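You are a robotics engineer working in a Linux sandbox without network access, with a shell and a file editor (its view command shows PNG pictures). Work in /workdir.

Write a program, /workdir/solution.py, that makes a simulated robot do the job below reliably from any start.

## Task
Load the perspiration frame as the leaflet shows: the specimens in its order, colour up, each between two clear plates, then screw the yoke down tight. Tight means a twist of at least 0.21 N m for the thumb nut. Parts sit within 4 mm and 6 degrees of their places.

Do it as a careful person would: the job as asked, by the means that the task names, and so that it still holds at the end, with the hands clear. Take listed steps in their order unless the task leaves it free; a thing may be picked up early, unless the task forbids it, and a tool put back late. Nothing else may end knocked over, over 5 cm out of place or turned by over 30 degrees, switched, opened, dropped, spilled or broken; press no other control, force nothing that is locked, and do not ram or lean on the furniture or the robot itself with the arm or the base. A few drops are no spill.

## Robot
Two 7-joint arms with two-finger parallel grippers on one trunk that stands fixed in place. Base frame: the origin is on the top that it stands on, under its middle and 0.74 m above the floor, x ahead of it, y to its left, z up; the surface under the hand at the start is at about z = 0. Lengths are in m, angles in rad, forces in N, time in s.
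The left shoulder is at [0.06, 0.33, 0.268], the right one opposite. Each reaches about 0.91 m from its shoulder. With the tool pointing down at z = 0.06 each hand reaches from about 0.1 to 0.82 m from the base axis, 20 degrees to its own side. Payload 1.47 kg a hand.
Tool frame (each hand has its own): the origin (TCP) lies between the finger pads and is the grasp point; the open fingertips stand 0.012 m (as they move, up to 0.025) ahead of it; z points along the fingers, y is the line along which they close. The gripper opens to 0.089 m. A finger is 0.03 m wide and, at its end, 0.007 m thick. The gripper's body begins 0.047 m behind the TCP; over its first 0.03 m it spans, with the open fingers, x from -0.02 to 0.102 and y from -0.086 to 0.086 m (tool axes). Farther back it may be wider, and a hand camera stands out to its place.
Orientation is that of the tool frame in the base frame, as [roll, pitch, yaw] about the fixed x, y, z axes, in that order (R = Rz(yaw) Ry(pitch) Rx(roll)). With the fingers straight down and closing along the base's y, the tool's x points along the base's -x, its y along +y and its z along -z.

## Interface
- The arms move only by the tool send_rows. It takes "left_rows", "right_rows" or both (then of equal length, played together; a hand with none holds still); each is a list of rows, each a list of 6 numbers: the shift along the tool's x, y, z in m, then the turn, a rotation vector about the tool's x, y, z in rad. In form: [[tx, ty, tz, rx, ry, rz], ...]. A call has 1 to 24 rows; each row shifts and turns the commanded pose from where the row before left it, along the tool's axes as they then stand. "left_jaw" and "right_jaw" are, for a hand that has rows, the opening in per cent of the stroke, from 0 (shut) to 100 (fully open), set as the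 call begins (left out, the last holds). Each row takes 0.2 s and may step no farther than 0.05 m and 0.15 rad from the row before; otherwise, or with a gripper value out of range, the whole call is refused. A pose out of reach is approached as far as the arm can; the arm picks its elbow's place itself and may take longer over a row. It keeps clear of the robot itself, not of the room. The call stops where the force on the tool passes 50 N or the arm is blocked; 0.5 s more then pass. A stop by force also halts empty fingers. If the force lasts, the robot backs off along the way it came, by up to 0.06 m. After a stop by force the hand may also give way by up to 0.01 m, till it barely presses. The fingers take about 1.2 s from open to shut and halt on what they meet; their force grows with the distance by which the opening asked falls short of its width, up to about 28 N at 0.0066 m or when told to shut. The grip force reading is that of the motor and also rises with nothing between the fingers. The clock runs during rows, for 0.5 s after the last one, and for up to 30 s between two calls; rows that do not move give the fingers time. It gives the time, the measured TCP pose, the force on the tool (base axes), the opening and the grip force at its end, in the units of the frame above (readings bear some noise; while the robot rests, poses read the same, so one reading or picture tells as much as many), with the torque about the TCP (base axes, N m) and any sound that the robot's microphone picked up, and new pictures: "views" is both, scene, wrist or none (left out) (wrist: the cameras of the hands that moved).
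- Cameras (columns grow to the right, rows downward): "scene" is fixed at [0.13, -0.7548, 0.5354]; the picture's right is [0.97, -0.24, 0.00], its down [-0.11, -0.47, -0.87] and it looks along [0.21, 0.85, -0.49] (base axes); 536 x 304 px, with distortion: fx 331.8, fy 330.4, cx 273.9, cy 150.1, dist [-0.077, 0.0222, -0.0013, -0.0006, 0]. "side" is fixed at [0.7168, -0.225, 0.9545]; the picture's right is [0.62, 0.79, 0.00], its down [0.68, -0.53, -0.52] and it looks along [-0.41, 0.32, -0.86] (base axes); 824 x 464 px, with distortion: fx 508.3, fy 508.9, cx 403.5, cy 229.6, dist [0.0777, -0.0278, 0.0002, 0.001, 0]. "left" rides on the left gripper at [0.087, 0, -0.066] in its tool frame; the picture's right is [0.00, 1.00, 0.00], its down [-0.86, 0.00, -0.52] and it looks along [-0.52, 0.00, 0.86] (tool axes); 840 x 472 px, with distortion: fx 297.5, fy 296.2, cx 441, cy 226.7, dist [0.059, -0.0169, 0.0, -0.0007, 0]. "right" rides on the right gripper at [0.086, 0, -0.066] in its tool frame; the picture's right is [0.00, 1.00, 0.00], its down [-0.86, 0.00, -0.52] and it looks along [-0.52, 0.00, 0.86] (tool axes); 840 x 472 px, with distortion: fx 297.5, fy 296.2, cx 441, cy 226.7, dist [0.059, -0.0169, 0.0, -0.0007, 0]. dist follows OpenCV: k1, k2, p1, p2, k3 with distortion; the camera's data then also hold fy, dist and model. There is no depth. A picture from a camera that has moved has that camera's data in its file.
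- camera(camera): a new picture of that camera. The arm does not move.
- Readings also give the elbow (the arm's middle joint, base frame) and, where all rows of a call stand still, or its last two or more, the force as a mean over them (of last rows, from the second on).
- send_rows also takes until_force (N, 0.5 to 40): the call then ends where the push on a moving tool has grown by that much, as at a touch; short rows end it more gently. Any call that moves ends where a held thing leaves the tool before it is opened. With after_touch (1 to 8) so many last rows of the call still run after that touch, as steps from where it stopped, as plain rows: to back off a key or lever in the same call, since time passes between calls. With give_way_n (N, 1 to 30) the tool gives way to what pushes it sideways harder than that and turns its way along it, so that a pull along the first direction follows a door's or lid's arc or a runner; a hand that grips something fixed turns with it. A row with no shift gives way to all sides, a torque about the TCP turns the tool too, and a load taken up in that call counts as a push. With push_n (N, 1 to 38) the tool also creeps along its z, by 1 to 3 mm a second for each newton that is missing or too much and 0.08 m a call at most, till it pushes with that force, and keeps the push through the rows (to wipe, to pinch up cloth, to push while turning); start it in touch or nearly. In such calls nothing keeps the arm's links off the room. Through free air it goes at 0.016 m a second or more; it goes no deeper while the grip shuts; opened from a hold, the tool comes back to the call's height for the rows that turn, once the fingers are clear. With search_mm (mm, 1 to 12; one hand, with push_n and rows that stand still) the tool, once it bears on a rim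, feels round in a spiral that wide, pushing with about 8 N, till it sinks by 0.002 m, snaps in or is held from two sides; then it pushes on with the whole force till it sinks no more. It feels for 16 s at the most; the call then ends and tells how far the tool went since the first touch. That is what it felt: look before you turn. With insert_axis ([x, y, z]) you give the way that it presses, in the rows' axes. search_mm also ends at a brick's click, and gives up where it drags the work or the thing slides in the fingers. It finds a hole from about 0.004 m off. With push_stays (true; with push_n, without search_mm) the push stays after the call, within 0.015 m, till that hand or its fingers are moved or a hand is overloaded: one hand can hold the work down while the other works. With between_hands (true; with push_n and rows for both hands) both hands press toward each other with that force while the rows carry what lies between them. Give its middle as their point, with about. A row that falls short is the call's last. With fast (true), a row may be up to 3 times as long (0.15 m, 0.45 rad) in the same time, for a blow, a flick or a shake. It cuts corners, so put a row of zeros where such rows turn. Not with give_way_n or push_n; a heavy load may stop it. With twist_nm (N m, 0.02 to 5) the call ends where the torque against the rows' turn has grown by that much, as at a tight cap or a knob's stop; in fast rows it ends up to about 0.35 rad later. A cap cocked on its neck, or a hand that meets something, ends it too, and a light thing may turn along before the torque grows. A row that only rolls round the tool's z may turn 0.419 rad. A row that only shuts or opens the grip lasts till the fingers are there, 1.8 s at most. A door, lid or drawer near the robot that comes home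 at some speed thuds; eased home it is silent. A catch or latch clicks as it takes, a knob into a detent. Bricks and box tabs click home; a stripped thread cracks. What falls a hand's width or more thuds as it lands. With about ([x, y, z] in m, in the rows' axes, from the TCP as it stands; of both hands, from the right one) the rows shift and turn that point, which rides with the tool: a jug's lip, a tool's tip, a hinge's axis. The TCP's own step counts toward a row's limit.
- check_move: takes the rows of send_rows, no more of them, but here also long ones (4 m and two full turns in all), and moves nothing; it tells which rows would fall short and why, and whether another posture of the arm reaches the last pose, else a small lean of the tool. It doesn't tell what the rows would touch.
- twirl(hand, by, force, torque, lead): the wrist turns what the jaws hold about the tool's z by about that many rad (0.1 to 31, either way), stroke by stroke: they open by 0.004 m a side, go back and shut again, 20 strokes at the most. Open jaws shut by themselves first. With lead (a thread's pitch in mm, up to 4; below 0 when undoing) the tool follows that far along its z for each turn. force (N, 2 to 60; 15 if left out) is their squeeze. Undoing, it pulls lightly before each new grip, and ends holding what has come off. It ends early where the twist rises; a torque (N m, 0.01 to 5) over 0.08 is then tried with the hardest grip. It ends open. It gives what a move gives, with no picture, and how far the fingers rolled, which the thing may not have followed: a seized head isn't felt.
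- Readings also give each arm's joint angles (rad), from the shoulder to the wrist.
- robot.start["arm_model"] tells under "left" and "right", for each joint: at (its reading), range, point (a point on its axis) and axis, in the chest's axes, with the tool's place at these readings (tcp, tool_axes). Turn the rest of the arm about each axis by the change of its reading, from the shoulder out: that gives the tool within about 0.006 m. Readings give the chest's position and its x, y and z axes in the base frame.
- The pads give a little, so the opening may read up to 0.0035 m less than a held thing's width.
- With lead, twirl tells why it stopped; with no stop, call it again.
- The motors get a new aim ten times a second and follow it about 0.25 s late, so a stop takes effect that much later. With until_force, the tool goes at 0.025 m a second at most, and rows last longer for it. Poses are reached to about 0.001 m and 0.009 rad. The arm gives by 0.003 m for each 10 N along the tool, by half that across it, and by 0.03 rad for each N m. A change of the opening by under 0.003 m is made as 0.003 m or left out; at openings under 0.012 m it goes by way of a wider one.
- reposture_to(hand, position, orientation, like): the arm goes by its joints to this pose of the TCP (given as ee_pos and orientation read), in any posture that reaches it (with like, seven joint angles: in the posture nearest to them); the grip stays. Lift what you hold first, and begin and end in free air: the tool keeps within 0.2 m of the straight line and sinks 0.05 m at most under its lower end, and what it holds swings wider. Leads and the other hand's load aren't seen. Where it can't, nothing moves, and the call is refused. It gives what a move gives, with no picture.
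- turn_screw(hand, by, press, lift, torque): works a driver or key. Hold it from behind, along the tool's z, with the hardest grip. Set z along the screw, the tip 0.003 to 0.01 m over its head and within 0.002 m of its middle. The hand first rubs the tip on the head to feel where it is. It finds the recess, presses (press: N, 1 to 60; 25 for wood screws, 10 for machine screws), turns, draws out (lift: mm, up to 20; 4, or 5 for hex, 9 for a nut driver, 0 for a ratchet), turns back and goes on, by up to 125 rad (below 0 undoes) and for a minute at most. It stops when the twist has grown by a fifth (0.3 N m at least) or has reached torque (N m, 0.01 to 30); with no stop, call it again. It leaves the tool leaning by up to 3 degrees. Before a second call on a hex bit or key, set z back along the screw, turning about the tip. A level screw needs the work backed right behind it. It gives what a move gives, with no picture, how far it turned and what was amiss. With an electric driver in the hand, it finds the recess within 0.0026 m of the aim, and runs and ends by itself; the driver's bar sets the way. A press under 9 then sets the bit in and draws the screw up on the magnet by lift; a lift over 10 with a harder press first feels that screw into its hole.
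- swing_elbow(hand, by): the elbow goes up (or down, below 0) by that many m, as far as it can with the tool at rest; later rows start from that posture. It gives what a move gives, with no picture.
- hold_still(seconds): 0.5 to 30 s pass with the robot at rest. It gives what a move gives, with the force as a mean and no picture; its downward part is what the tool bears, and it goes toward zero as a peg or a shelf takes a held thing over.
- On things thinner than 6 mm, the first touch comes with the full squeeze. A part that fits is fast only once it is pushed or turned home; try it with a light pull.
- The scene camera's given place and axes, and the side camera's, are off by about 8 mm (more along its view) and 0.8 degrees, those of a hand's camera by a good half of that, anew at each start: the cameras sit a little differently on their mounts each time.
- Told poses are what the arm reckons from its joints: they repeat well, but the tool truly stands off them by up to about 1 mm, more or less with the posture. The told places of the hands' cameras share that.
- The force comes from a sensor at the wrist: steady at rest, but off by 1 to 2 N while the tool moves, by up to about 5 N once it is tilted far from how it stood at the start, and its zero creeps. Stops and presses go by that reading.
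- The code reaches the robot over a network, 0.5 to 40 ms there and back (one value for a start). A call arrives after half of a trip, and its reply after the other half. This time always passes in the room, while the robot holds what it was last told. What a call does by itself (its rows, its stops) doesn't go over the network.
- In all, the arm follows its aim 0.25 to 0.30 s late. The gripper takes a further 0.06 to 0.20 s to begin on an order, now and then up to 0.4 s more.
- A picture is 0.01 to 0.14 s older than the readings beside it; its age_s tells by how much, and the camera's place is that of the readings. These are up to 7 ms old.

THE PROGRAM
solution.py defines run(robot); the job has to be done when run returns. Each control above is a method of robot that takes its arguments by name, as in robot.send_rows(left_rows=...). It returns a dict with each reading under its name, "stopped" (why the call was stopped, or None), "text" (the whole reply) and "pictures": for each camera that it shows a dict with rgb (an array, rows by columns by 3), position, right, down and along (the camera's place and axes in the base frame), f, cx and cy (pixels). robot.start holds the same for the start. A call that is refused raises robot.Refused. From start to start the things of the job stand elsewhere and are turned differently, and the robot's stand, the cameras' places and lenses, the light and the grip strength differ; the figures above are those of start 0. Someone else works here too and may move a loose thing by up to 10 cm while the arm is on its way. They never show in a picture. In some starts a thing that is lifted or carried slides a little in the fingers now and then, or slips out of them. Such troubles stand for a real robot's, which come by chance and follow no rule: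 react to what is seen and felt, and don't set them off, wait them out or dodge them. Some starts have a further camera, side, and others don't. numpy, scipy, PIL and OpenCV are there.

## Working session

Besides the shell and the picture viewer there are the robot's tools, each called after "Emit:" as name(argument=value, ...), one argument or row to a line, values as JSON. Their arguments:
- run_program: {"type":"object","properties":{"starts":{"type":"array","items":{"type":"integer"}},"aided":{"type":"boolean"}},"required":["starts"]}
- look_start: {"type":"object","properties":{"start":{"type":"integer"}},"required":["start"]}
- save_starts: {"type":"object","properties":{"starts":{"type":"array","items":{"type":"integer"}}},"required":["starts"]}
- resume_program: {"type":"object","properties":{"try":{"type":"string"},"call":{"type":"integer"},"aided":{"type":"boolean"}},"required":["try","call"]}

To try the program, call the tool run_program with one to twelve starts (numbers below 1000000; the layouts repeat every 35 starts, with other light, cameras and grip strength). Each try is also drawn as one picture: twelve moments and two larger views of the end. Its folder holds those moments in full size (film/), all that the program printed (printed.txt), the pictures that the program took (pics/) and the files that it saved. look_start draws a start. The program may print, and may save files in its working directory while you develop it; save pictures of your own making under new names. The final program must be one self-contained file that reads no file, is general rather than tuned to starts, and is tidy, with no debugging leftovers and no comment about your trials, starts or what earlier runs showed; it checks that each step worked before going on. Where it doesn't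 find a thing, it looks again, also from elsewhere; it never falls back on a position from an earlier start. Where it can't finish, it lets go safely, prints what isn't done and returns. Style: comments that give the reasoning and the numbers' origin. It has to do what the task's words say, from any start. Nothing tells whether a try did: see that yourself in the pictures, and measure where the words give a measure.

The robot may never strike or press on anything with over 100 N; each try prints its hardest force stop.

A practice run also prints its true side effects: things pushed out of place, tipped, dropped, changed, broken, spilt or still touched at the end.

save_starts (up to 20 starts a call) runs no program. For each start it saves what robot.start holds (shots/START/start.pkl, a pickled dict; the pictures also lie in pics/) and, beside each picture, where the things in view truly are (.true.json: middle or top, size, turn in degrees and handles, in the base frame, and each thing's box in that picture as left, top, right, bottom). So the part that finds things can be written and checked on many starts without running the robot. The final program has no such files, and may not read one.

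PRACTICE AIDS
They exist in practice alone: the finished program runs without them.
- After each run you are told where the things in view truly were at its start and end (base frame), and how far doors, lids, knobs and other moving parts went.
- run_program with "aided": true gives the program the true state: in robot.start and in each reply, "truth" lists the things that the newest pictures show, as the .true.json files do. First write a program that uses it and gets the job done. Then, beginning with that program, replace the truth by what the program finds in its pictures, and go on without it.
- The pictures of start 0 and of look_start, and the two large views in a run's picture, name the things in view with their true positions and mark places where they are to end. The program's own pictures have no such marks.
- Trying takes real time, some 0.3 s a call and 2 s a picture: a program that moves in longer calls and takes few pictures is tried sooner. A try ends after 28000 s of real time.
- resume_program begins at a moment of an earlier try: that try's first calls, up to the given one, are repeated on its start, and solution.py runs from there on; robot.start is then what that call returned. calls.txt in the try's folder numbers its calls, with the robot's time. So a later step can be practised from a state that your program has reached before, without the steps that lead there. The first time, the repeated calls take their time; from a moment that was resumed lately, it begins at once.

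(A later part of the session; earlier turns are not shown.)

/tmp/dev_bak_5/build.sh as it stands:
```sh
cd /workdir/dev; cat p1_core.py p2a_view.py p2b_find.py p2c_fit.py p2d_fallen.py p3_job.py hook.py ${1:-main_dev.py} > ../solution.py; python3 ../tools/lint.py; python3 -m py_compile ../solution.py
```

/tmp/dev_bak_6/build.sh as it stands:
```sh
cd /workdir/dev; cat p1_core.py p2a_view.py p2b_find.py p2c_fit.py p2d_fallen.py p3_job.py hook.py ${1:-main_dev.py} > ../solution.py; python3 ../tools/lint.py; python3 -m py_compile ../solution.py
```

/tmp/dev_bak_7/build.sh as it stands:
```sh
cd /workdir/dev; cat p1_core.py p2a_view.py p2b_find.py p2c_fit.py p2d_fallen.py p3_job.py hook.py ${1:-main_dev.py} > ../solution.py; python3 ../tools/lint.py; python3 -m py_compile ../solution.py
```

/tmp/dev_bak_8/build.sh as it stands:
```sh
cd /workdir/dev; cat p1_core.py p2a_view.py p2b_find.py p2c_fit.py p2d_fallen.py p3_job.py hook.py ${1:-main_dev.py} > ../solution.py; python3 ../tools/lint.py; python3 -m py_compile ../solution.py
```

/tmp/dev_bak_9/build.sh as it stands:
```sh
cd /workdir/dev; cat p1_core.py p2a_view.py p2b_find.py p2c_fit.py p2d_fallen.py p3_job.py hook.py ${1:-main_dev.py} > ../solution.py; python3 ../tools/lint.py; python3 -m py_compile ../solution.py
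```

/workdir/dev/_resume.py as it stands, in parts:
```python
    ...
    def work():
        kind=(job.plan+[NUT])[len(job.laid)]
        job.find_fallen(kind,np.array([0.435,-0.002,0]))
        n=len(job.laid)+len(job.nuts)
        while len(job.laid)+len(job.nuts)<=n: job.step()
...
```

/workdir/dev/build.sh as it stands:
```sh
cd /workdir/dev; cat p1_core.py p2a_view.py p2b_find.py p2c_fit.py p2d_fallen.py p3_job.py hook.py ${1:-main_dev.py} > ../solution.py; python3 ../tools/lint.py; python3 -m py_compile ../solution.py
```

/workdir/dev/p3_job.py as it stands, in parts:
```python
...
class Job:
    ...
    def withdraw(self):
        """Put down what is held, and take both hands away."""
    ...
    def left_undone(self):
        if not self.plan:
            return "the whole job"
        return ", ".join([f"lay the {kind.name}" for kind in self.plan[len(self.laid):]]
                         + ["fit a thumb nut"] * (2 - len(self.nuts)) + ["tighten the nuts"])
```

```bash
cd /workdir; sed -n 341,665p dev/p1_core.py; cat dev/main_final.py dev/final.sh
```

```text
        return np.array([np.r_[p, r] for p, r in chain]), hand_balls(tool, gap, self.load)

    def call(self, control, **arguments):
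        """Give an order, keep its readings and return why it stopped, if it did."""
        reply = getattr(self.robot, control)(**arguments)
        self.readings.update(reply)
        if reply["stopped"] or control != "send_rows" or "push_n" in arguments:
            self.target = self.pose
        if self.load and "left the tool" in (reply["stopped"] or ""):
            raise Dropped(f"the {self.load.name} has slipped out of the fingers")
        return reply["stopped"]

    def send(self, rows, gap=None, **options):
        if gap is not None:
            options[self.side + "_jaw"] = float(np.clip(100 * gap / STROKE, 0, 100))
        for first in range(0, len(rows), MAX_ROWS):
            options[self.side + "_rows"] = rows[first:first + MAX_ROWS]
            stopped = self.call("send_rows", **options)
            if stopped:
                return stopped
        return None

    def move(self, poses, step=ROW_STEP, **options):
        """Go straight from pose to pose. The arm follows 0.3 s late and pictures are up to
        0.14 s old, so two still rows end the move."""
        start = self.target
        rows = as_rows(start, subdivide(start, poses, step, ROW_TURN))
        guess = self.follow(self.joints, poses); q0 = self.joints  #DBG
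        stopped = self.send(rows + [STILL] * 2, **options)
        if guess and not stopped and np.linalg.norm(self.forward(guess[-1])[0][3] - self.forward(self.joints)[0][3]) > 0.04: log('  IK', self.side, len(rows), q0, guess[-1], self.joints)  #DBG
        if not stopped:
            # Rows go on from the commanded pose, round which the joints stick by half a
            # millimetre. Over short moves the readings are averaged to know that pose.
            miss = inverse(poses[-1]) @ self.pose
            miss = np.r_[miss[:3, 3], rotation_vector(miss[:3, :3])]
            way = np.linalg.norm(self.pose[:3, 3] - start[:3, 3]) + 10 * np.linalg.norm(miss[:3])
            self.target = poses[-1] @ nudge(min(1, 0.15 + way / 0.04) * miss)
            if np.linalg.norm(miss[:3]) > 0.007:        # more than it gives under a touch
                raise NoWay(f"the {self.side} hand falls short")
        return stopped

    def feel_down(self, goal, step, up=(0, 0, 1)):
        """Go down to a pose, or until something is touched; returns whether it was. The force
        reads up to 2 N off in motion, so a touch counts when a second try gets no farther."""
        height = lambda: (self.pose - goal)[:3, 3] @ up
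        for _ in range(5):
            before = height()
            line = [shifted(goal, *np.multiply(up, max(before - 0.0005, 0))), goal]
            if not self.move(line, step=step, until_force=3.5):
                return False
            if height() > before - 0.0006:
                break
        return True

    def set_gap(self, gap):
        return self.send([STILL], gap=gap)

    def holds(self):
        """The pads give a little, so the opening may read 3.5 mm under a part's width."""
        return self.gap > self.span - 0.0045

    def twirl(self, angle, torque):
        """Screw on what is between the fingers. Returns whether the twist rose to torque. A weak
        squeeze would let them slide round a tight nut unawares, so it grows with the torque."""
        stopped = self.call("twirl", hand=self.side, by=float(angle), lead=1000 * PITCH,
                            torque=torque, force=float(np.clip(300 * torque, 15, 60)))
        return "torque asked" in (stopped or "")

    def swing_to(self, joints):
        """Go to a posture by the joints. The robot refuses a swing that takes the tool 0.2 m off
        the straight line, so a wide one is made in parts."""
        change = np.abs(joints - self.joints)
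        parts = int(change.max() > 0.03) + int(change[:6].max() / 0.9)
        for posture in np.linspace(self.joints, joints, parts + 1)[1:]:
            pose = self.forward(posture)[2]
            angles = Rotation.from_matrix(pose[:3, :3]).as_euler("xyz")
            stopped = self.call("reposture_to", hand=self.side, position=pose[:3, 3].tolist(),
                                orientation=angles.tolist(), like=posture.tolist())
            if stopped:
                raise Trouble(stopped)

    def accepts(self, poses):
        """Whether the robot's own check finds the whole way in reach and clear of itself."""
        rows = as_rows(self.pose, poses)
        reply = self.robot.check_move(**{self.side + "_rows": rows})
        return "fall short" not in reply["text"]


# ----------------------------------------------------------------------------------------------
# Finding ways that keep clear of the room
# ----------------------------------------------------------------------------------------------
def rod_clearance(balls, start, end, radius):
    start, along = np.asarray(start, float), np.subtract(end, start)
    share = np.clip((balls[:, :3] - start) @ along / (along @ along), 0, 1)
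    distance = np.linalg.norm(balls[:, :3] - start - share[:, None] * along, axis=1)
    return (distance - balls[:, 3] - radius).min()


class Pilot:
    """Plans the arms' ways. The robot keeps clear of itself, but knows nothing of the room."""

    def __init__(self, robot):
        self.robot = robot
        readings = dict(robot.start)
        self.arms = [Arm(robot, readings, side) for side in ("left", "right")]
        self.leaflet = None     # origin in the middle of its foot edge, x pointing behind it
        self.wall = None        # its distance from that edge

    def set_room(self, leaflet):
        """The wall can't be nearer to a shoulder than the 0.13 m that its arm takes up."""
        self.leaflet = leaflet
        shoulders = apply(inverse(leaflet), [arm.shoulder for arm in self.arms])
        self.wall = max(WALL, shoulders[:, 0].max() + 0.13)

    def other(self, arm):
        return self.arms[arm is self.arms[0]]

    def room_clearance(self, links, hand):
        """The least distance of the arm from the top, the leaflet and the wall behind that."""
        least = (links[:, 2] - links[:, 3]).min()
        if self.leaflet is not None:
            balls = np.vstack([links, hand])
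            x, y, z = apply(inverse(self.leaflet), balls[:, :3]).T
            before = z * np.sin(LEAFLET_LEAN) - x * np.cos(LEAFLET_LEAN)
            outside = np.maximum.reduce([before, z - LEAFLET_HEIGHT, -x])
            beside = np.abs(y) - LEAFLET_WIDTH / 2
            wedge = np.hypot(np.maximum(outside, 0), np.maximum(beside, 0))
            least = min(least, (wedge - balls[:, 3]).min(), (self.wall - x - balls[:, 3]).min())
        return least

    def own_clearance(self, arm, links, hand, other):
        """A rough measure of the room that the robot's own check will find: from the arm's
        column, the mast between the arms, and the other arm with its column and shoulder."""
        column = rod_clearance(hand, np.r_[arm.shoulder[:2], 0], arm.shoulder, 0.066)
        folded = np.linalg.norm(links[6, :3] - arm.shoulder) - 0.138
        balls = np.vstack([links, hand])
        mast = rod_clearance(balls, (0, 0, 0), (-0.1, 0, 0.9), 0.05)
        shoulder = self.other(arm).shoulder
        apart = np.linalg.norm(balls[:, None, :3] - other[:, :3], axis=2) - other[:, 3]
        return min(column, folded, mast, (apart.min(1) - balls[:, 3]).min() - 0.01,
                   rod_clearance(balls, np.r_[shoulder[:2], 0], shoulder, 0.07),
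                   rod_clearance(balls, shoulder, shoulder + (0, 0, 0.01), 0.145))

    def crowding(self, arm, postures, gap, alone=False):
        """What it costs that these postures come close to something; infinite if they meet it."""
        room = own = np.inf
        other = np.vstack(self.other(arm).balls(self.other(arm).joints, STROKE))
        other = other[:1] if alone else other
        for joints in postures:
            links, hand = arm.balls(joints, gap)
            room = min(room, self.room_clearance(links, hand))
            own = min(own, self.own_clearance(arm, links, hand, other))
        if room < 0.002 or own < -0.02:
            return np.inf
        return 60 * max(0, 0.025 - room) + 100 * max(0, 0.01 - own)

    def judge(self, arm, postures, gap, alone=False):
        """How awkward it is to go through these postures by rows; infinite if they won't do.
        An elbow that is swung far to the side brings the forearm down on the shoulder. And there
        is no telling the robot's way where the wrist turns over, or where the upper arm comes
        upright with the elbow swung."""
        if postures is None:
            return np.inf
        _, lean, spin, _, roll, _, _ = np.array(postures).T
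        swung = np.abs(np.sin(lean) * np.sin(spin)).max()
        risky = swung > 0.8 or np.abs([spin, roll]).max() > 1.8 or (np.abs(np.diff(spin)) > 0.4).any()
        slack = min(arm.slack(q) for q in postures)
        return (RISKY * risky + 15 * max(0, 0.3 - slack) ** 1.5 + 10 * max(0, swung - 0.6)
                + self.crowding(arm, postures, gap, alone))

    def routes(self, arm, goal):
        """Ways to a goal: low or over the leaflet, straight or round the shoulder, and with
        the wrist turning either way."""
        start = arm.pose
        turn = wrap(heading(goal) - heading(start))
        (r0, a0), (r1, a1) = arm.polar(start[:3, 3]), arm.polar(goal[:3, 3])
        upright = [rotation((0, 0, -heading(p))) @ p[:3, :3] for p in (start, goal)]
        tilt = rotation_vector(upright[0].T @ upright[1])
        for floor in (TRAVEL_Z, 0.22, 0.34):
            z0, z1 = max(floor, start[2, 3]), max(floor, goal[2, 3])
            for swing, bent in itertools.product((turn, turn - np.copysign(2 * np.pi, turn)),
                                                 (False, True)):
                route = [at_height(start, z0)]
                for k in np.arange(1, 7) / 6:
                    place = start[:2, 3] + k * (goal[:2, 3] - start[:2, 3])
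                    if bent:
                        radius = max(r0 + k * (r1 - r0), 0.24 if k < 1 else 0)
                        place = arm.around(radius, a0 + k * (a1 - a0))
                    matrix = (rotation((0, 0, heading(start) + k * swing)) @ upright[0]
                              @ rotation(k * tilt))
                    route.append(make_pose(np.r_[place, z0 + k * (z1 - z0)], matrix))
                yield floor, route + [goal]

    def by_rows(self, arm, options, gap):
        """The best way to the first pose of an option without a change of posture: the option,
        the route, and how awkward the rest of the option is then."""
        ranked = []
        for index, poses in enumerate(options):
            lowest = np.inf
            for floor, route in self.routes(arm, poses[0]):
                if floor > lowest:
                    break
                there = arm.follow(arm.joints, route)
                work = self.judge(arm, there and arm.follow(there[-1], poses), gap)
                way = self.judge(arm, there, gap) if work < np.inf else np.inf
                if way < np.inf:
                    travel = np.abs(np.diff([arm.joints] + there, axis=0)).sum()
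                    ranked.append((work + 0.5 * way + 0.1 * travel + 0.05 * index, index, route,
                                   work + RISKY * (way >= RISKY)))
                if way < 1:
                    lowest = floor
        for _, index, route, work in sorted(ranked, key=lambda entry: entry[0])[:6]:
            if arm.accepts(route + options[index][1:]):
                return index, route, work
        return None, None, np.inf

    def stages(self, arm, pose):
        """Free places near the arm's column, where it can change its posture."""
        bearing = arm.polar(pose[:3, 3])[1]
        for aside in (0.0, 0.5, -0.5, 1.0, -1.0):
            place = arm.around(0.27, bearing + aside)
            yield hand_pose(*place, 0.23, heading(pose) + aside)

    def new_postures(self, arm, options, gap):
        """Postures at a stage from which an option can be done, the best first, each with how
        awkward the option is then. For a small change the hand can stay where it is."""
        ranked, here = [], at_height(arm.pose, max(arm.pose[2, 3], 0.2))
        for index, poses in enumerate(options):
            lift = at_height(poses[0], max(poses[0][2, 3], TRAVEL_Z))
            for postures in arm.through(poses):
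                work = self.judge(arm, postures, gap)
                if work >= RISKY:
                    continue
                for number, stage in enumerate([here, *self.stages(arm, poses[0])]):
                    back = arm.follow(postures[0], [lift, stage])
                    way = self.judge(arm, back, gap)
                    change = np.abs(back[-1] - arm.joints)[:6] if back else None
                    if way < RISKY and (stage is not here or change.max() < 0.9):
                        ranked.append((work + 0.5 * way + 0.1 * change.sum() + 0.3 * number
                                       + 0.05 * index, stage, back[-1], work))
                        break
        distinct_ones = []
        for _, stage, joints, work in sorted(ranked, key=lambda entry: entry[0]):
            if all(np.abs(joints - other).max() > 0.5 for _, other, _ in distinct_ones):
                distinct_ones.append((stage, joints, work))
        return distinct_ones

    def in_reach(self, arm, options, gap):
        """Whether some posture does one of the options, wherever the other arm is now."""
        return any(self.judge(arm, postures, gap, alone=True) < RISKY
                   for poses in options for postures in arm.through(poses))

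    def swings(self, arm, stage, joints):
        """Strings of postures that lead to one at a stage: straight; by turning the whole arm
        to where there is more room, and by way of the plainest posture there; or high up."""
        yield [joints]
        now, then = (arm.polar(pose[:3, 3])[1] for pose in (arm.pose, stage))
        for bearing in sorted((now, then, 0, 0.6, -0.6), key=lambda b: abs(b - now) + abs(b - then)):
            first, last = (q + arm.outward * (at - bearing) * np.eye(7)[0]
                           for q, at in ((arm.joints, now), (joints, then)))
            plain = arm.postures(hand_pose(*arm.around(0.27, bearing), 0.23, bearing))[0]
            plain[6] = (first[6] + last[6]) / 2
            yield [first, plain, last, joints]
        yield [np.r_[q[:3], 1.9, q[4:]] for q in (arm.joints, joints)] + [joints]

    def change_posture(self, arm, stage, joints, gap):
        """Swing by the joints to a posture at a stage, from a stage, if that is clear."""
        near = [[s] for s in self.stages(arm, make_pose(stage[:3, 3], arm.pose[:3, :3]))]
        near += [[s] for s in self.stages(arm, arm.pose)]
        stays = np.linalg.norm((stage - arm.pose)[:2, 3]) < 0.005
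        route = [stage] if stays else self.by_rows(arm, near, gap)[1]
        self.run(arm, route or [at_height(arm.pose, max(arm.pose[2, 3], 0.23))])
        for way in self.swings(arm, stage, joints):
            swing = np.vstack([np.linspace(a, b, 12) for a, b in zip([arm.joints] + way, way)])
            tools = np.array([arm.forward(posture)[2] for posture in swing])
            level = not arm.load or (tools[:, 2, :3] @ arm.grip[:3, 2]).min() > np.cos(0.9)
            if (level and tools[:, 2, 3].min() > TRAVEL_Z + 0.03 and min(map(arm.slack, way)) > 0
                    and self.crowding(arm, swing, gap) < 1.3):
                with contextlib.suppress(self.robot.Refused):
                    for posture in way:
                        arm.swing_to(posture)
                return
        log('  NOTE no swing', arm.joints)  #DBG

    @staticmethod
    def run(arm, route, **options):
        """Follow a route. An arm that meets something on it goes back a hand's width."""
        passed = [arm.pose] + subdivide(arm.pose, route, ROW_STEP, ROW_TURN)
        stopped = arm.move(route, **options)
        if stopped:
            here = np.argmin([np.linalg.norm(pose - arm.pose) for pose in passed])
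            arm.move(passed[max(0, here - 2):here + 1][::-1])
            raise Trouble(stopped)

    def go(self, arm, options, gap=None):
        """Bring the hand to the first pose of one of the options (each a list of poses), such
        that the rest can follow in straight lines. Returns which option it took."""
        width = arm.gap if gap is None else gap
        index, route, work = self.by_rows(arm, options, width)
        for stage, joints, better in self.new_postures(arm, options, width)[:5] if work > 1 else []:
            if work > 1 and better < work - 0.6:
                log('  reposture', arm.side, joints, round(work, 1), round(better, 1))  #DBG
                self.change_posture(arm, stage, joints, width)
                index, route, work = self.by_rows(arm, options, width)
        if route is None:
            raise NoWay(f"the {arm.side} hand finds no way there")
        self.run(arm, route, gap=gap)
        return index

    def park(self, arm):
        """Take an arm off to its own side, so far that its elbow leaves the middle free or,
        where a wall is there, up along the wall."""
        for far, aside, z in ((0.53, 1.0, 0.28), (0.36, 0.9, 0.24), (0.42, 0.0, 0.46)):
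            place = arm.around(far, arm.outward * aside)
            if np.linalg.norm(arm.pose[:3, 3] - np.r_[place, z]) < 0.02:
                return
            with contextlib.suppress(NoWay):
                self.go(arm, [[hand_pose(*place, z, arm.outward * aside + turn)]
                              for turn in (0, 0.8, -0.8, 1.6, -1.6)])
                for plain in arm.postures(arm.pose)[:1]:
                    plain[6] = arm.joints[6]
                    elbows = [arm.forward(joints)[0][3] for joints in (arm.joints, plain)]
                    if arm.outward * (elbows[1] - elbows[0])[1] > 0.02:
                        self.change_posture(arm, arm.pose, plain, arm.gap)
                return


def run(robot):
    job = Job(robot)
    try:
        job.work()
    except (Trouble, robot.Refused) as error:
        print(f"Stopped: {error}. Not done: {job.left_undone()}.")
    job.withdraw()
cd /workdir/dev; cat p1_core.py p2a_view.py p2b_find.py p2c_fit.py p2d_fallen.py p3_job.py main_final.py | grep -v '#DBG$' > ../solution.py; python3 ../tools/lint.py; python3 -m py_compile ../solution.py; wc -l ../solution.py
```

```bash
cd /workdir; sh dev/final.sh; wc solution.py; grep -n "log(\|SPY\|DBG\|truth\|dump\|open(" solution.py; awk 'length>104' solution.py | wc -l; awk 'length>100' solution.py | wc -l
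```

```text
2518 ../solution.py
  2518  16440 133296 solution.py
676:        self.log = np.log(cv2.GaussianBlur(picture["rgb"].astype(np.float32), (0, 0), 0.7) + 12)
1094:            webbing = has_hue(np.log(colours[:, 2:-2]), kind.hue, 0.2, 20).astype(np.float32)
0
21
```

```bash
cd /workdir; cat > dev/main_final.py <<'EOF'


def run(robot):
    job = Job(robot)
    try:
        job.work()
    except Exception as error:      # whatever it is, the hands must not stay in the work
        print(f"Stopped: {error}. Not done: {job.left_undone()}.")
    job.withdraw()
EOF
sh dev/build.sh; rm -rf /tmp/dev_bak_10; cp -r dev /tmp/dev_bak_10
```

```text
(no output)
```

Emit:
run_program(
  starts=[140,141,142,143,144,145,146,147,148,149,150,151],
  aided=true,
)

```text
start 140: the program ran to its end; ended at 1526 s after 815 calls; force stops 0; side effects: none; picture: runs/051_start140/film.png
truly, at the start (base frame, m): frame base middle [0.297, 0.099, 0.045], turned -125.0 degrees; acrylic plate middle [0.26, 0.269, 0.015], turned 20.0 degrees; webbing specimen middle [0.263, -0.204, 0.013], turned -1.0 degrees; acrylic plate middle [0.228, 0.354, 0.015], turned 20.0 degrees; webbing specimen middle [0.266, -0.058, 0.013], turned -1.0 degrees; acrylic plate middle [0.197, 0.438, 0.015], turned 20.0 degrees; webbing specimen middle [0.262, -0.277, 0.013], turned -1.0 degrees; acrylic plate middle [0.459, 0.398, 0.015], turned 13.0 degrees; webbing specimen middle [0.265, -0.131, 0.013], turned -1.0 degrees; acrylic plate middle [0.438, 0.485, 0.015], turned 13.0 degrees; pressure plate middle [0.479, 0.31, 0.023], turned 13.0 degrees; yoke bar middle [0.449, -0.105, 0.004], turned -62.0 degrees; thumb nut middle [0.404, -0.258, 0.008], turned 9.0 degrees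; thumb nut middle [0.443, 0.128, 0.008], turned -60.0 degrees; plate rest middle [0.459, 0.398, 0.006], turned -77.0 degrees; plate rest middle [0.228, 0.354, 0.006], turned -70.0 degrees
truly, at the end (base frame, m): frame base middle [0.297, 0.099, 0.045], turned -125.0 degrees; acrylic plate middle [0.297, 0.098, 0.031], turned 55.0 degrees; webbing specimen middle [0.298, 0.098, 0.02], turned 55.0 degrees; acrylic plate middle [0.298, 0.099, 0.046], turned -126.0 degrees; webbing specimen middle [0.298, 0.098, 0.028], turned 55.0 degrees; acrylic plate middle [0.297, 0.098, 0.039], turned -125.0 degrees; webbing specimen middle [0.297, 0.098, 0.035], turned 55.0 degrees; acrylic plate middle [0.298, 0.099, 0.016], turned -125.0 degrees; webbing specimen middle [0.297, 0.098, 0.042], turned 54.0 degrees; acrylic plate middle [0.298, 0.099, 0.024], turned -125.0 degrees; pressure plate middle [0.298, 0.098, 0.06], turned 55.0 degrees; yoke bar middle [0.297, 0.098, 0.074], turned 55.0 degrees; thumb nut middle [0.261, 0.048, 0.086], turned 18.0 degrees; thumb nut middle [0.333, 0.15, 0.086], turned 31.0 degrees
DONE
real 1077

start 141: the program ran to its end; ended at 1641 s after 809 calls; force stops 0; side effects: none; picture: runs/051_start141/film.png
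truly, at the start (base frame, m): frame base middle [0.188, -0.008, 0.045], turned 87.0 degrees; acrylic plate middle [0.213, 0.177, 0.015], turned -3.0 degrees; webbing specimen middle [0.297, -0.298, 0.013], turned -22.0 degrees; acrylic plate middle [0.217, 0.267, 0.015], turned -3.0 degrees; webbing specimen middle [0.351, -0.163, 0.013], turned -22.0 degrees; acrylic plate middle [0.221, 0.357, 0.015], turned -3.0 degrees; webbing specimen middle [0.27, -0.366, 0.013], turned -22.0 degrees; acrylic plate middle [0.463, 0.308, 0.015], turned -7.0 degrees; webbing specimen middle [0.324, -0.231, 0.013], turned -22.0 degrees; acrylic plate middle [0.475, 0.397, 0.015], turned -7.0 degrees; pressure plate middle [0.452, 0.219, 0.023], turned -7.0 degrees; yoke bar middle [0.327, 0.045, 0.004], turned 37.0 degrees; thumb nut middle [0.472, -0.192, 0.008], turned 40.0 degrees; thumb nut middle [0.446, -0.045, 0.008], turned -6.0 degrees; plate rest middle [0.31, -0.265, 0.006], turned -112.0 degrees; leaflet middle [0.643, -0.036, 0.133], turned -89.0 degrees
truly, at the end (base frame, m): frame base middle [0.188, -0.008, 0.045], turned 87.0 degrees; acrylic plate middle [0.188, -0.007, 0.031], turned -93.0 degrees; webbing specimen middle [0.188, -0.008, 0.02], turned 86.0 degrees; acrylic plate middle [0.189, -0.008, 0.039], turned 87.0 degrees; webbing specimen middle [0.188, -0.006, 0.028], turned -93.0 degrees; acrylic plate middle [0.189, -0.007, 0.046], turned -93.0 degrees; webbing specimen middle [0.189, -0.008, 0.035], turned -93.0 degrees; acrylic plate middle [0.188, -0.007, 0.024], turned -93.0 degrees; webbing specimen middle [0.188, -0.007, 0.042], turned 86.0 degrees; acrylic plate middle [0.188, -0.008, 0.016], turned -93.0 degrees; pressure plate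 middle [0.189, -0.007, 0.06], turned -93.0 degrees; yoke bar middle [0.189, -0.009, 0.074], turned 87.0 degrees; thumb nut middle [0.185, -0.07, 0.086], turned -149.0 degrees; thumb nut middle [0.192, 0.055, 0.086], turned -57.0 degrees
the clear plate has slipped out of the fingers; looking again
the clear plate has slipped out of the fingers; looking again
the yellow specimen has slipped out of the fingers; looking again
DONE
real 1184

start 142: the program ran to its end; ended at 1627 s after 849 calls; force stops 0; side effects: none; picture: runs/051_start142/film.png
truly, at the start (base frame, m): frame base middle [0.18, 0.108, 0.045], turned 54.0 degrees; acrylic plate middle [0.204, 0.298, 0.015], turned 2.0 degrees; webbing specimen middle [0.247, -0.205, 0.013], turned -12.0 degrees; acrylic plate middle [0.201, 0.388, 0.015], turned 2.0 degrees; webbing specimen middle [0.277, -0.062, 0.013], turned -12.0 degrees; acrylic plate middle [0.199, 0.478, 0.015], turned 2.0 degrees; webbing specimen middle [0.232, -0.277, 0.013], turned -12.0 degrees; acrylic plate middle [0.461, 0.376, 0.015], turned -3.0 degrees; webbing specimen middle [0.262, -0.134, 0.013], turned -12.0 degrees; acrylic plate middle [0.466, 0.466, 0.015], turned -3.0 degrees; pressure plate middle [0.456, 0.286, 0.023], turned -3.0 degrees; yoke bar middle [0.438, -0.199, 0.004], turned 151.0 degrees; thumb nut middle [0.361, 0.175, 0.008], turned 137.0 degrees; thumb nut middle [0.452, 0.083, 0.008], turned -11.0 degrees; leaflet middle [0.653, 0.062, 0.133], turned -87.0 degrees; plate rest middle [0.461, 0.376, 0.006], turned -93.0 degrees
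truly, at the end (base frame, m): frame base middle [0.18, 0.108, 0.045], turned 54.0 degrees; acrylic plate middle [0.18, 0.107, 0.046], turned 54.0 degrees; webbing specimen middle [0.182, 0.107, 0.02], turned 54.0 degrees; acrylic plate middle [0.18, 0.108, 0.039], turned -126.0 degrees; webbing specimen middle [0.181, 0.107, 0.028], turned 54.0 degrees; acrylic plate middle [0.181, 0.107, 0.031], turned -126.0 degrees; webbing specimen middle [0.181, 0.109, 0.035], turned 55.0 degrees; acrylic plate middle [0.181, 0.108, 0.024], turned 55.0 degrees; webbing specimen middle [0.18, 0.107, 0.042], turned 54.0 degrees; acrylic plate middle [0.18, 0.107, 0.016], turned 54.0 degrees; pressure plate middle [0.18, 0.108, 0.06], turned 54.0 degrees; yoke bar middle [0.18, 0.108, 0.074], turned -126.0 degrees; thumb nut middle [0.144, 0.057, 0.086], turned -111.0 degrees; thumb nut middle [0.217, 0.159, 0.086], turned 51.0 degrees
the clear plate has slipped out of the fingers; looking again
the clear plate has slipped out of the fingers; looking again
the clear plate has slipped out of the fingers; looking again
the yellow specimen has slipped out of the fingers; looking again
the right hand falls short; looking again
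DONE
real 1211

start 143: the program ran to its end; ended at 1447 s after 729 calls; force stops 0; side effects: none; picture: runs/051_start143/film.png
truly, at the start (base frame, m): frame base middle [0.28, -0.232, 0.045], turned -180.0 degrees; acrylic plate middle [0.178, -0.001, 0.015], turned -5.0 degrees; webbing specimen middle [0.251, -0.529, 0.013], turned 15.0 degrees; acrylic plate middle [0.185, 0.089, 0.015], turned -5.0 degrees; webbing specimen middle [0.214, -0.388, 0.013], turned 15.0 degrees; acrylic plate middle [0.193, 0.178, 0.015], turned -5.0 degrees; webbing specimen middle [0.269, -0.6, 0.013], turned 15.0 degrees; acrylic plate middle [0.44, 0.122, 0.015], turned -9.0 degrees; webbing specimen middle [0.233, -0.458, 0.013], turned 15.0 degrees; acrylic plate middle [0.454, 0.211, 0.015], turned -9.0 degrees; pressure plate middle [0.426, 0.034, 0.023], turned -9.0 degrees; yoke bar middle [0.447, -0.242, 0.004], turned 100.0 degrees; thumb nut middle [0.403, -0.491, 0.008], turned -144.0 degrees; thumb nut middle [0.23, -0.089, 0.008], turned -85.0 degrees; leaflet middle [0.658, -0.188, 0.133], turned -89.0 degrees; plate rest middle [0.44, 0.122, 0.006], turned -99.0 degrees
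truly, at the end (base frame, m): frame base middle [0.291, -0.208, 0.045], turned 162.0 degrees; acrylic plate middle [0.291, -0.208, 0.031], turned -18.0 degrees; webbing specimen middle [0.291, -0.207, 0.02], turned 162.0 degrees; acrylic plate middle [0.291, -0.207, 0.024], turned -18.0 degrees; webbing specimen middle [0.291, -0.208, 0.028], turned 163.0 degrees; acrylic plate middle [0.292, -0.207, 0.046], turned -18.0 degrees; webbing specimen middle [0.291, -0.208, 0.035], turned 162.0 degrees; acrylic plate middle [0.291, -0.207, 0.016], turned -18.0 degrees; webbing specimen middle [0.292, -0.207, 0.042], turned 162.0 degrees; acrylic plate middle [0.291, -0.208, 0.039], turned -18.0 degrees; pressure plate middle [0.291, -0.209, 0.059], turned -17.0 degrees; yoke bar middle [0.29, -0.208, 0.074], turned 162.0 degrees; thumb nut middle [0.35, -0.227, 0.086], turned -53.0 degrees; thumb nut middle [0.231, -0.189, 0.086], turned -134.0 degrees; plate rest middle [0.242, -0.494, 0.006], turned -75.0 degrees
the blue specimen has slipped out of the fingers; looking again
DONE
real 1051

start 144: the program ran to its end; ended at 1872 s after 894 calls; force stops 0; side effects: none; picture: runs/051_start144/film.png
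truly, at the start (base frame, m): frame base middle [0.525, -0.111, 0.045], turned 104.0 degrees; acrylic plate middle [0.372, -0.099, 0.015], turned 109.0 degrees; webbing specimen middle [0.818, -0.094, 0.013], turned 108.0 degrees; acrylic plate middle [0.287, -0.128, 0.015], turned 109.0 degrees; webbing specimen middle [0.679, -0.138, 0.013], turned 108.0 degrees; acrylic plate middle [0.201, -0.157, 0.015], turned 109.0 degrees; webbing specimen middle [0.887, -0.071, 0.013], turned 108.0 degrees; acrylic plate middle [0.263, 0.129, 0.015], turned 90.0 degrees; webbing specimen middle [0.748, -0.116, 0.013], turned 108.0 degrees; acrylic plate middle [0.173, 0.13, 0.015], turned 90.0 degrees; pressure plate middle [0.353, 0.129, 0.023], turned 90.0 degrees; yoke bar middle [0.542, 0.041, 0.004], turned -163.0 degrees; thumb nut middle [0.723, 0.037, 0.008], turned -1.0 degrees; thumb nut middle [0.637, 0.123, 0.008], turned 28.0 degrees; plate rest middle [0.263, 0.129, 0.006], turned 0.0 degrees; plate rest middle [0.287, -0.128, 0.006], turned 19.0 degrees
truly, at the end (base frame, m): frame base middle [0.525, -0.111, 0.045], turned 104.0 degrees; acrylic plate middle [0.525, -0.111, 0.031], turned 104.0 degrees; webbing specimen middle [0.523, -0.11, 0.02], turned 103.0 degrees; acrylic plate middle [0.524, -0.11, 0.016], turned 103.0 degrees; webbing specimen middle [0.525, -0.112, 0.028], turned 104.0 degrees; acrylic plate middle [0.525, -0.11, 0.046], turned 103.0 degrees; webbing specimen middle [0.524, -0.11, 0.035], turned 103.0 degrees; acrylic plate middle [0.525, -0.111, 0.024], turned 104.0 degrees; webbing specimen middle [0.525, -0.112, 0.042], turned 104.0 degrees; acrylic plate middle [0.526, -0.111, 0.039], turned 104.0 degrees; pressure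 plate middle [0.525, -0.11, 0.06], turned 103.0 degrees; yoke bar middle [0.525, -0.111, 0.074], turned 104.0 degrees; thumb nut middle [0.539, -0.171, 0.086], turned -9.0 degrees; thumb nut middle [0.51, -0.05, 0.086], turned -9.0 degrees; leaflet middle [0.64, 0.272, 0.133], turned 2.0 degrees
the clear plate has slipped out of the fingers; looking again
DONE
real 1405

start 145: the program ran to its end; ended at 2702 s after 1417 calls; force stops 0; side effects: none; picture: runs/051_start145/film.png
truly, at the start (base frame, m): frame base middle [0.401, 0.127, 0.045], turned -179.0 degrees; acrylic plate middle [0.212, 0.216, 0.015], turned -3.0 degrees; webbing specimen middle [0.222, -0.245, 0.013], turned -24.0 degrees; acrylic plate middle [0.217, 0.306, 0.015], turned -3.0 degrees; webbing specimen middle [0.28, -0.111, 0.013], turned -24.0 degrees; acrylic plate middle [0.221, 0.396, 0.015], turned -3.0 degrees; webbing specimen middle [0.192, -0.312, 0.013], turned -24.0 degrees; acrylic plate middle [0.44, 0.376, 0.015], turned -7.0 degrees; webbing specimen middle [0.251, -0.178, 0.013], turned -24.0 degrees; acrylic plate middle [0.45, 0.465, 0.015], turned -7.0 degrees; pressure plate middle [0.429, 0.286, 0.023], turned -7.0 degrees; yoke bar middle [0.443, -0.06, 0.004], turned -10.0 degrees; thumb nut middle [0.113, 0.079, 0.008], turned -80.0 degrees; thumb nut middle [0.418, -0.198, 0.008], turned -78.0 degrees; plate rest middle [0.44, 0.376, 0.006], turned -97.0 degrees; leaflet middle [0.648, -0.045, 0.133], turned -93.0 degrees
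truly, at the end (base frame, m): frame base middle [0.401, 0.127, 0.045], turned -179.0 degrees; acrylic plate middle [0.401, 0.128, 0.031], turned 1.0 degrees; webbing specimen middle [0.402, 0.126, 0.02], turned 0.0 degrees; acrylic plate middle [0.402, 0.127, 0.046], turned 1.0 degrees; webbing specimen middle [0.402, 0.127, 0.028], turned 1.0 degrees; acrylic plate middle [0.402, 0.127, 0.039], turned -179.0 degrees; webbing specimen middle [0.401, 0.128, 0.035], turned 1.0 degrees; acrylic plate middle [0.401, 0.127, 0.024], turned 1.0 degrees; webbing specimen middle [0.401, 0.127, 0.042], turned -180.0 degrees; acrylic plate middle [0.402, 0.127, 0.016], turned 1.0 degrees; pressure plate middle [0.402, 0.126, 0.06], turned 1.0 degrees; yoke bar middle [0.402, 0.126, 0.074], turned 1.0 degrees; thumb nut middle [0.338, 0.125, 0.086], turned -105.0 degrees; thumb nut middle [0.463, 0.128, 0.086], turned 145.0 degrees
the red specimen has slipped out of the fingers; looking again
the red specimen has slipped out of the fingers; looking again
the red specimen has slipped out of the fingers; looking again
the red specimen has slipped out of the fingers; looking again
the yellow specimen has slipped out of the fingers; looking again
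the clear plate has slipped out of the fingers; looking again
the green specimen has slipped out of the fingers; looking again
the green specimen has slipped out of the fingers; looking again
the green specimen has slipped out of the fingers; looking again
the clear plate has slipped out of the fingers; looking again
the pressure plate has slipped out of the fingers; looking again
DONE
real 1764

start 146: the program ran to its end; ended at 1416 s after 760 calls; force stops 0; side effects: none; picture: runs/051_start146/film.png
truly, at the start (base frame, m): frame base middle [0.276, 0.166, 0.045], turned -169.0 degrees; acrylic plate middle [0.242, 0.382, 0.015], turned 19.0 degrees; webbing specimen middle [0.202, -0.15, 0.013], turned -9.0 degrees; acrylic plate middle [0.213, 0.467, 0.015], turned 19.0 degrees; webbing specimen middle [0.225, -0.005, 0.013], turned -9.0 degrees; acrylic plate middle [0.184, 0.552, 0.015], turned 19.0 degrees; webbing specimen middle [0.191, -0.222, 0.013], turned -9.0 degrees; acrylic plate middle [0.411, 0.501, 0.015], turned 18.0 degrees; webbing specimen middle [0.214, -0.078, 0.013], turned -9.0 degrees; acrylic plate middle [0.382, 0.586, 0.015], turned 18.0 degrees; pressure plate middle [0.439, 0.416, 0.023], turned 18.0 degrees; yoke bar middle [0.351, -0.188, 0.004], turned 91.0 degrees; thumb nut middle [0.423, 0.138, 0.008], turned -49.0 degrees; thumb nut middle [0.324, 0.044, 0.008], turned -58.0 degrees; leaflet middle [0.585, 0.122, 0.133], turned -90.0 degrees; plate rest middle [0.411, 0.501, 0.006], turned -72.0 degrees
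truly, at the end (base frame, m): frame base middle [0.276, 0.166, 0.045], turned -169.0 degrees; acrylic plate middle [0.277, 0.166, 0.046], turned 11.0 degrees; webbing specimen middle [0.278, 0.167, 0.02], turned 11.0 degrees; acrylic plate middle [0.277, 0.167, 0.039], turned -170.0 degrees; webbing specimen middle [0.278, 0.166, 0.028], turned 11.0 degrees; acrylic plate middle [0.276, 0.166, 0.031], turned -169.0 degrees; webbing specimen middle [0.277, 0.165, 0.035], turned 11.0 degrees; acrylic plate middle [0.277, 0.166, 0.024], turned 11.0 degrees; webbing specimen middle [0.276, 0.166, 0.042], turned 11.0 degrees; acrylic plate middle [0.277, 0.166, 0.016], turned 11.0 degrees; pressure plate middle [0.277, 0.166, 0.06], turned 11.0 degrees; yoke bar middle [0.277, 0.166, 0.074], turned -169.0 degrees; thumb nut middle [0.338, 0.178, 0.087], turned -154.0 degrees; thumb nut middle [0.215, 0.154, 0.086], turned -132.0 degrees; plate rest middle [0.411, 0.501, 0.006], turned -72.0 degrees; plate rest middle [0.213, 0.467, 0.006], turned -71.0 degrees
the clear plate has slipped out of the fingers; looking again
DONE
real 1016

start 147: the program ran to its end; ended at 1508 s after 796 calls; force stops 0; side effects: none; picture: runs/051_start147/film.png
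truly, at the start (base frame, m): frame base middle [0.262, 0.098, 0.045], turned -99.0 degrees; acrylic plate middle [0.212, 0.258, 0.015], turned -5.0 degrees; webbing specimen middle [0.299, -0.257, 0.013], turned -4.0 degrees; acrylic plate middle [0.219, 0.348, 0.015], turned -5.0 degrees; webbing specimen middle [0.309, -0.111, 0.013], turned -4.0 degrees; acrylic plate middle [0.226, 0.437, 0.015], turned -5.0 degrees; webbing specimen middle [0.294, -0.33, 0.013], turned -4.0 degrees; acrylic plate middle [0.459, 0.378, 0.015], turned 1.0 degrees; webbing specimen middle [0.304, -0.184, 0.013], turned -4.0 degrees; acrylic plate middle [0.456, 0.468, 0.015], turned 1.0 degrees; pressure plate middle [0.461, 0.288, 0.023], turned 1.0 degrees; yoke bar middle [0.475, -0.273, 0.004], turned -140.0 degrees; thumb nut middle [0.189, -0.056, 0.008], turned -79.0 degrees; thumb nut middle [0.397, -0.123, 0.008], turned -43.0 degrees; leaflet middle [0.653, 0.052, 0.133], turned -87.0 degrees; plate rest middle [0.459, 0.378, 0.006], turned -89.0 degrees
truly, at the end (base frame, m): frame base middle [0.262, 0.098, 0.045], turned -99.0 degrees; acrylic plate middle [0.262, 0.097, 0.039], turned -99.0 degrees; webbing specimen middle [0.262, 0.097, 0.02], turned 81.0 degrees; acrylic plate middle [0.262, 0.098, 0.046], turned -100.0 degrees; webbing specimen middle [0.261, 0.099, 0.028], turned 81.0 degrees; acrylic plate middle [0.262, 0.099, 0.031], turned -99.0 degrees; webbing specimen middle [0.262, 0.099, 0.035], turned 81.0 degrees; acrylic plate middle [0.262, 0.099, 0.024], turned -99.0 degrees; webbing specimen middle [0.263, 0.098, 0.042], turned 81.0 degrees; acrylic plate middle [0.263, 0.099, 0.016], turned -99.0 degrees; pressure plate middle [0.262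, 0.098, 0.06], turned -99.0 degrees; yoke bar middle [0.263, 0.098, 0.074], turned 81.0 degrees; thumb nut middle [0.252, 0.036, 0.086], turned 140.0 degrees; thumb nut middle [0.272, 0.16, 0.086], turned -74.0 degrees
DONE
real 1033

start 148: the program ran to its end; ended at 1215 s after 622 calls; force stops 0; side effects: none; picture: runs/051_start148/film.png
truly, at the start (base frame, m): frame base middle [0.383, 0.189, 0.045], turned 114.0 degrees; acrylic plate middle [0.295, 0.385, 0.015], turned 12.0 degrees; webbing specimen middle [0.308, -0.11, 0.013], turned 4.0 degrees; acrylic plate middle [0.276, 0.473, 0.015], turned 12.0 degrees; webbing specimen middle [0.298, 0.036, 0.013], turned 4.0 degrees; acrylic plate middle [0.256, 0.561, 0.015], turned 12.0 degrees; webbing specimen middle [0.313, -0.183, 0.013], turned 4.0 degrees; acrylic plate middle [0.455, 0.481, 0.015], turned 3.0 degrees; webbing specimen middle [0.303, -0.037, 0.013], turned 4.0 degrees; acrylic plate middle [0.45, 0.571, 0.015], turned 3.0 degrees; pressure plate middle [0.459, 0.391, 0.023], turned 3.0 degrees; yoke bar middle [0.432, -0.157, 0.004], turned -78.0 degrees; thumb nut middle [0.224, 0.112, 0.008], turned -153.0 degrees; thumb nut middle [0.508, 0.062, 0.008], turned -113.0 degrees; leaflet middle [0.655, 0.2, 0.133], turned -90.0 degrees; plate rest middle [0.455, 0.481, 0.006], turned -87.0 degrees
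truly, at the end (base frame, m): frame base middle [0.383, 0.189, 0.045], turned 114.0 degrees; acrylic plate middle [0.383, 0.189, 0.046], turned -66.0 degrees; webbing specimen middle [0.383, 0.188, 0.02], turned 114.0 degrees; acrylic plate middle [0.383, 0.189, 0.039], turned -66.0 degrees; webbing specimen middle [0.383, 0.188, 0.028], turned 114.0 degrees; acrylic plate middle [0.383, 0.189, 0.031], turned -66.0 degrees; webbing specimen middle [0.383, 0.188, 0.035], turned 114.0 degrees; acrylic plate middle [0.383, 0.188, 0.024], turned -66.0 degrees; webbing specimen middle [0.383, 0.189, 0.042], turned 114.0 degrees; acrylic plate middle [0.384, 0.188, 0.016], turned -66.0 degrees; pressure plate middle [0.384, 0.189, 0.06], turned -66.0 degrees; yoke bar middle [0.382, 0.189, 0.074], turned -66.0 degrees; thumb nut middle [0.408, 0.132, 0.086], turned -54.0 degrees; thumb nut middle [0.357, 0.246, 0.086], turned -12.0 degrees; plate rest middle [0.276, 0.473, 0.006], turned -78.0 degrees; plate rest middle [0.455, 0.481, 0.006], turned -87.0 degrees
DONE
real 883

start 149: the program ran to its end; ended at 1300 s after 681 calls; force stops 0; side effects: none; picture: runs/051_start149/film.png
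truly, at the start (base frame, m): frame base middle [0.318, 0.194, 0.045], turned 79.0 degrees; acrylic plate middle [0.308, 0.41, 0.015], turned 27.0 degrees; webbing specimen middle [0.192, -0.137, 0.013], turned -8.0 degrees; acrylic plate middle [0.268, 0.49, 0.015], turned 27.0 degrees; webbing specimen middle [0.212, 0.007, 0.013], turned -8.0 degrees; acrylic plate middle [0.227, 0.571, 0.015], turned 27.0 degrees; webbing specimen middle [0.182, -0.21, 0.013], turned -8.0 degrees; acrylic plate middle [0.476, 0.452, 0.015], turned -5.0 degrees; webbing specimen middle [0.202, -0.065, 0.013], turned -8.0 degrees; acrylic plate middle [0.484, 0.542, 0.015], turned -5.0 degrees; pressure plate middle [0.452, 0.347, 0.023], turned 174.0 degrees; yoke bar middle [0.445, -0.214, 0.004], turned 174.0 degrees; thumb nut middle [0.495, 0.165, 0.008], turned 11.0 degrees; thumb nut middle [0.467, 0.241, 0.008], turned 10.0 degrees; leaflet middle [0.639, 0.12, 0.133], turned -90.0 degrees; plate rest middle [0.476, 0.452, 0.006], turned -95.0 degrees
truly, at the end (base frame, m): frame base middle [0.317, 0.195, 0.045], turned 80.0 degrees; acrylic plate middle [0.318, 0.195, 0.039], turned -100.0 degrees; webbing specimen middle [0.317, 0.195, 0.02], turned 79.0 degrees; acrylic plate middle [0.318, 0.195, 0.046], turned -100.0 degrees; webbing specimen middle [0.317, 0.195, 0.028], turned 79.0 degrees; acrylic plate middle [0.317, 0.195, 0.031], turned -100.0 degrees; webbing specimen middle [0.319, 0.194, 0.035], turned 80.0 degrees; acrylic plate middle [0.317, 0.195, 0.016], turned -101.0 degrees; webbing specimen middle [0.318, 0.194, 0.042], turned 80.0 degrees; acrylic plate middle [0.317, 0.195, 0.024], turned -100.0 degrees; pressure plate middle [0.318,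 0.195, 0.06], turned 79.0 degrees; yoke bar middle [0.318, 0.195, 0.075], turned 80.0 degrees; thumb nut middle [0.329, 0.256, 0.087], turned 69.0 degrees; thumb nut middle [0.306, 0.133, 0.086], turned 150.0 degrees; plate rest middle [0.268, 0.49, 0.006], turned -63.0 degrees; plate rest middle [0.476, 0.452, 0.006], turned -95.0 degrees
the clear plate has slipped out of the fingers; looking again
the yellow specimen has slipped out of the fingers; looking again
DONE
real 916

start 150: the program ran to its end; ended at 1643 s after 771 calls; force stops 0; side effects: none; picture: runs/051_start150/film.png
truly, at the start (base frame, m): frame base middle [0.458, -0.153, 0.045], turned -7.0 degrees; acrylic plate middle [0.284, -0.118, 0.015], turned 79.0 degrees; webbing specimen middle [0.761, -0.065, 0.013], turned 90.0 degrees; acrylic plate middle [0.195, -0.101, 0.015], turned 79.0 degrees; webbing specimen middle [0.615, -0.065, 0.013], turned 90.0 degrees; acrylic plate middle [0.107, -0.085, 0.015], turned 79.0 degrees; webbing specimen middle [0.834, -0.065, 0.013], turned 90.0 degrees; acrylic plate middle [0.204, 0.119, 0.015], turned 92.0 degrees; webbing specimen middle [0.688, -0.065, 0.013], turned 90.0 degrees; acrylic plate middle [0.114, 0.117, 0.015], turned 92.0 degrees; pressure plate middle [0.312, 0.111, 0.023], turned 73.0 degrees; yoke bar middle [0.477, 0.079, 0.004], turned -166.0 degrees; thumb nut middle [0.676, 0.124, 0.008], turned 117.0 degrees; thumb nut middle [0.606, -0.203, 0.008], turned -19.0 degrees; plate rest middle [0.204, 0.119, 0.006], turned 2.0 degrees; leaflet middle [0.578, 0.299, 0.133], turned -1.0 degrees
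truly, at the end (base frame, m): frame base middle [0.458, -0.153, 0.045], turned -7.0 degrees; acrylic plate middle [0.458, -0.153, 0.039], turned -7.0 degrees; webbing specimen middle [0.458, -0.153, 0.02], turned 172.0 degrees; acrylic plate middle [0.458, -0.154, 0.016], turned -7.0 degrees; webbing specimen middle [0.458, -0.153, 0.028], turned 173.0 degrees; acrylic plate middle [0.458, -0.153, 0.031], turned 172.0 degrees; webbing specimen middle [0.458, -0.153, 0.035], turned 172.0 degrees; acrylic plate middle [0.458, -0.153, 0.024], turned -8.0 degrees; webbing specimen middle [0.456, -0.154, 0.042], turned 172.0 degrees; acrylic plate middle [0.458, -0.154, 0.046], turned -8.0 degrees; pressure plate middle [0.457, -0.153, 0.059], turned -7.0 degrees; yoke bar middle [0.458, -0.153, 0.074], turned 173.0 degrees; thumb nut middle [0.396, -0.145, 0.086], turned 25.0 degrees; thumb nut middle [0.52, -0.161, 0.086], turned -171.0 degrees; leaflet middle [0.578, 0.299, 0.133], turned -1.0 degrees
DONE
real 1230

start 151: the program ran to its end; ended at 1689 s after 892 calls; force stops 0; side effects: none; picture: runs/051_start151/film.png
truly, at the start (base frame, m): frame base middle [0.173, 0.093, 0.045], turned -23.0 degrees; acrylic plate middle [0.216, 0.311, 0.015], turned -7.0 degrees; webbing specimen middle [0.21, -0.248, 0.013], turned -20.0 degrees; acrylic plate middle [0.226, 0.4, 0.015], turned -7.0 degrees; webbing specimen middle [0.261, -0.111, 0.013], turned -20.0 degrees; acrylic plate middle [0.237, 0.489, 0.015], turned -7.0 degrees; webbing specimen middle [0.185, -0.316, 0.013], turned -20.0 degrees; acrylic plate middle [0.452, 0.404, 0.015], turned 1.0 degrees; webbing specimen middle [0.236, -0.18, 0.013], turned -20.0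 degrees; acrylic plate middle [0.45, 0.494, 0.015], turned 1.0 degrees; pressure plate middle [0.455, 0.314, 0.023], turned 1.0 degrees; yoke bar middle [0.438, 0.042, 0.004], turned 145.0 degrees; thumb nut middle [0.345, -0.214, 0.008], turned -178.0 degrees; thumb nut middle [0.46, -0.107, 0.008], turned 40.0 degrees; plate rest middle [0.452, 0.404, 0.006], turned -89.0 degrees; leaflet middle [0.653, -0.006, 0.133], turned -86.0 degrees
truly, at the end (base frame, m): frame base middle [0.173, 0.093, 0.045], turned -24.0 degrees; acrylic plate middle [0.173, 0.093, 0.046], turned -24.0 degrees; webbing specimen middle [0.174, 0.095, 0.02], turned -24.0 degrees; acrylic plate middle [0.172, 0.093, 0.039], turned -24.0 degrees; webbing specimen middle [0.174, 0.092, 0.028], turned -24.0 degrees; acrylic plate middle [0.173, 0.093, 0.031], turned 156.0 degrees; webbing specimen middle [0.174, 0.093, 0.035], turned -24.0 degrees; acrylic plate middle [0.173, 0.093, 0.024], turned -24.0 degrees; webbing specimen middle [0.173, 0.093, 0.042], turned -24.0 degrees; acrylic plate middle [0.173, 0.093, 0.016], turned -24.0 degrees; pressure plate middle [0.173, 0.093, 0.06], turned -23.0 degrees; yoke bar middle [0.172, 0.093, 0.074], turned 156.0 degrees; thumb nut middle [0.23, 0.068, 0.087], turned -32.0 degrees; thumb nut middle [0.116, 0.119, 0.086], turned 123.0 degrees
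the red specimen has slipped out of the fingers; looking again
the red specimen has slipped out of the fingers; looking again
DONE
real 1220
```

```bash
cd /workdir; n=$(grep -n "falls short" runs/051_start142/log.txt | head -1 | cut -d: -f1); sed -n "$((n-8)),$((n+10))p" runs/051_start142/log.txt | cut -c1-200; grep -h "NOTE" runs/051_*/log.txt | sed 's/^\[[0-9]*\] *//' | cut -c1-28 | sed 's/[-0-9\[. ]*$//' | sort | uniq -c | sort -rn | head -30
```

```text
[523] calibrated right 0.2246347207045505 [-1.9  1.4 -9.5  0.3 -0.   0.1] [180.3 107.2   0.    0.    0.   54.1]
  [524] check:  5: the arm would meet the other arm; short by 0.025 m and 0.384 rad; anoth
  [525] check:  5: the arm would meet the other arm; short by 0.038 m and 0.576 rad; anoth
  [526] check:  5: the arm would meet the other arm; short by 0.009 m and 0.14 rad; anothe
[526]   reposture right [ 0.61 -0.84  0.51  2.63  0.39  1.3  -2.28] inf 1.8
[532]   size clear plate [0.83] [-3.5  2.9 -0.6  0.1 -0.2  1.4] | true [ 0.  -0.2] foot 0.6 yaw 0.6 tilt 0
[535]   size clear plate [0.92] [ 0.5 -0.2 -0.2  0.  -0.   0.1] | true [-0.5 -0.1] foot 0.2 yaw 0.5 tilt 0
[537]   low False [ 0.2  0.4 -0.1  0.1  0.1 -0.1]
[539]   NOTE the right hand falls short
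  [548] check:  2: the arm would meet the other arm; short by 0.005 m and 0.698 rad; anoth
  [549] check:  2: the arm would meet the other arm; short by 0.005 m and 0.698 rad; anoth
  [550] check:  2: the arm would meet the other arm; short by 0.013 m and 0.698 rad; anoth
  [551] check:  2: the arm would meet the other arm; short by 0.013 m and 0.698 rad; anoth
  [552] check:  2: the arm would meet the other arm; short by 0.013 m and 0.716 rad; anoth
  [553] check:  2: the arm would meet the other arm; short by 0.013 m and 0.716 rad; anoth
[553]   reposture right [ 0.69 -0.8   0.43  2.63  0.32  1.27  1.92] inf 0.0
[562]   frame 0.96 [-2.5  2.1 -3.1 -0. ] | true [ 2.9 -1.3] foot 3.1 yaw -0.0 tilt 0
[562]     cand 0.06 0.11 [178.5 106.9  41.5] [0.37 4.59]
[562]     cand 0.83 1.82 [226.3 293.   11.1] [0.18 1.28]sed: -e expression #1, char 16: unterminated 's' command
```

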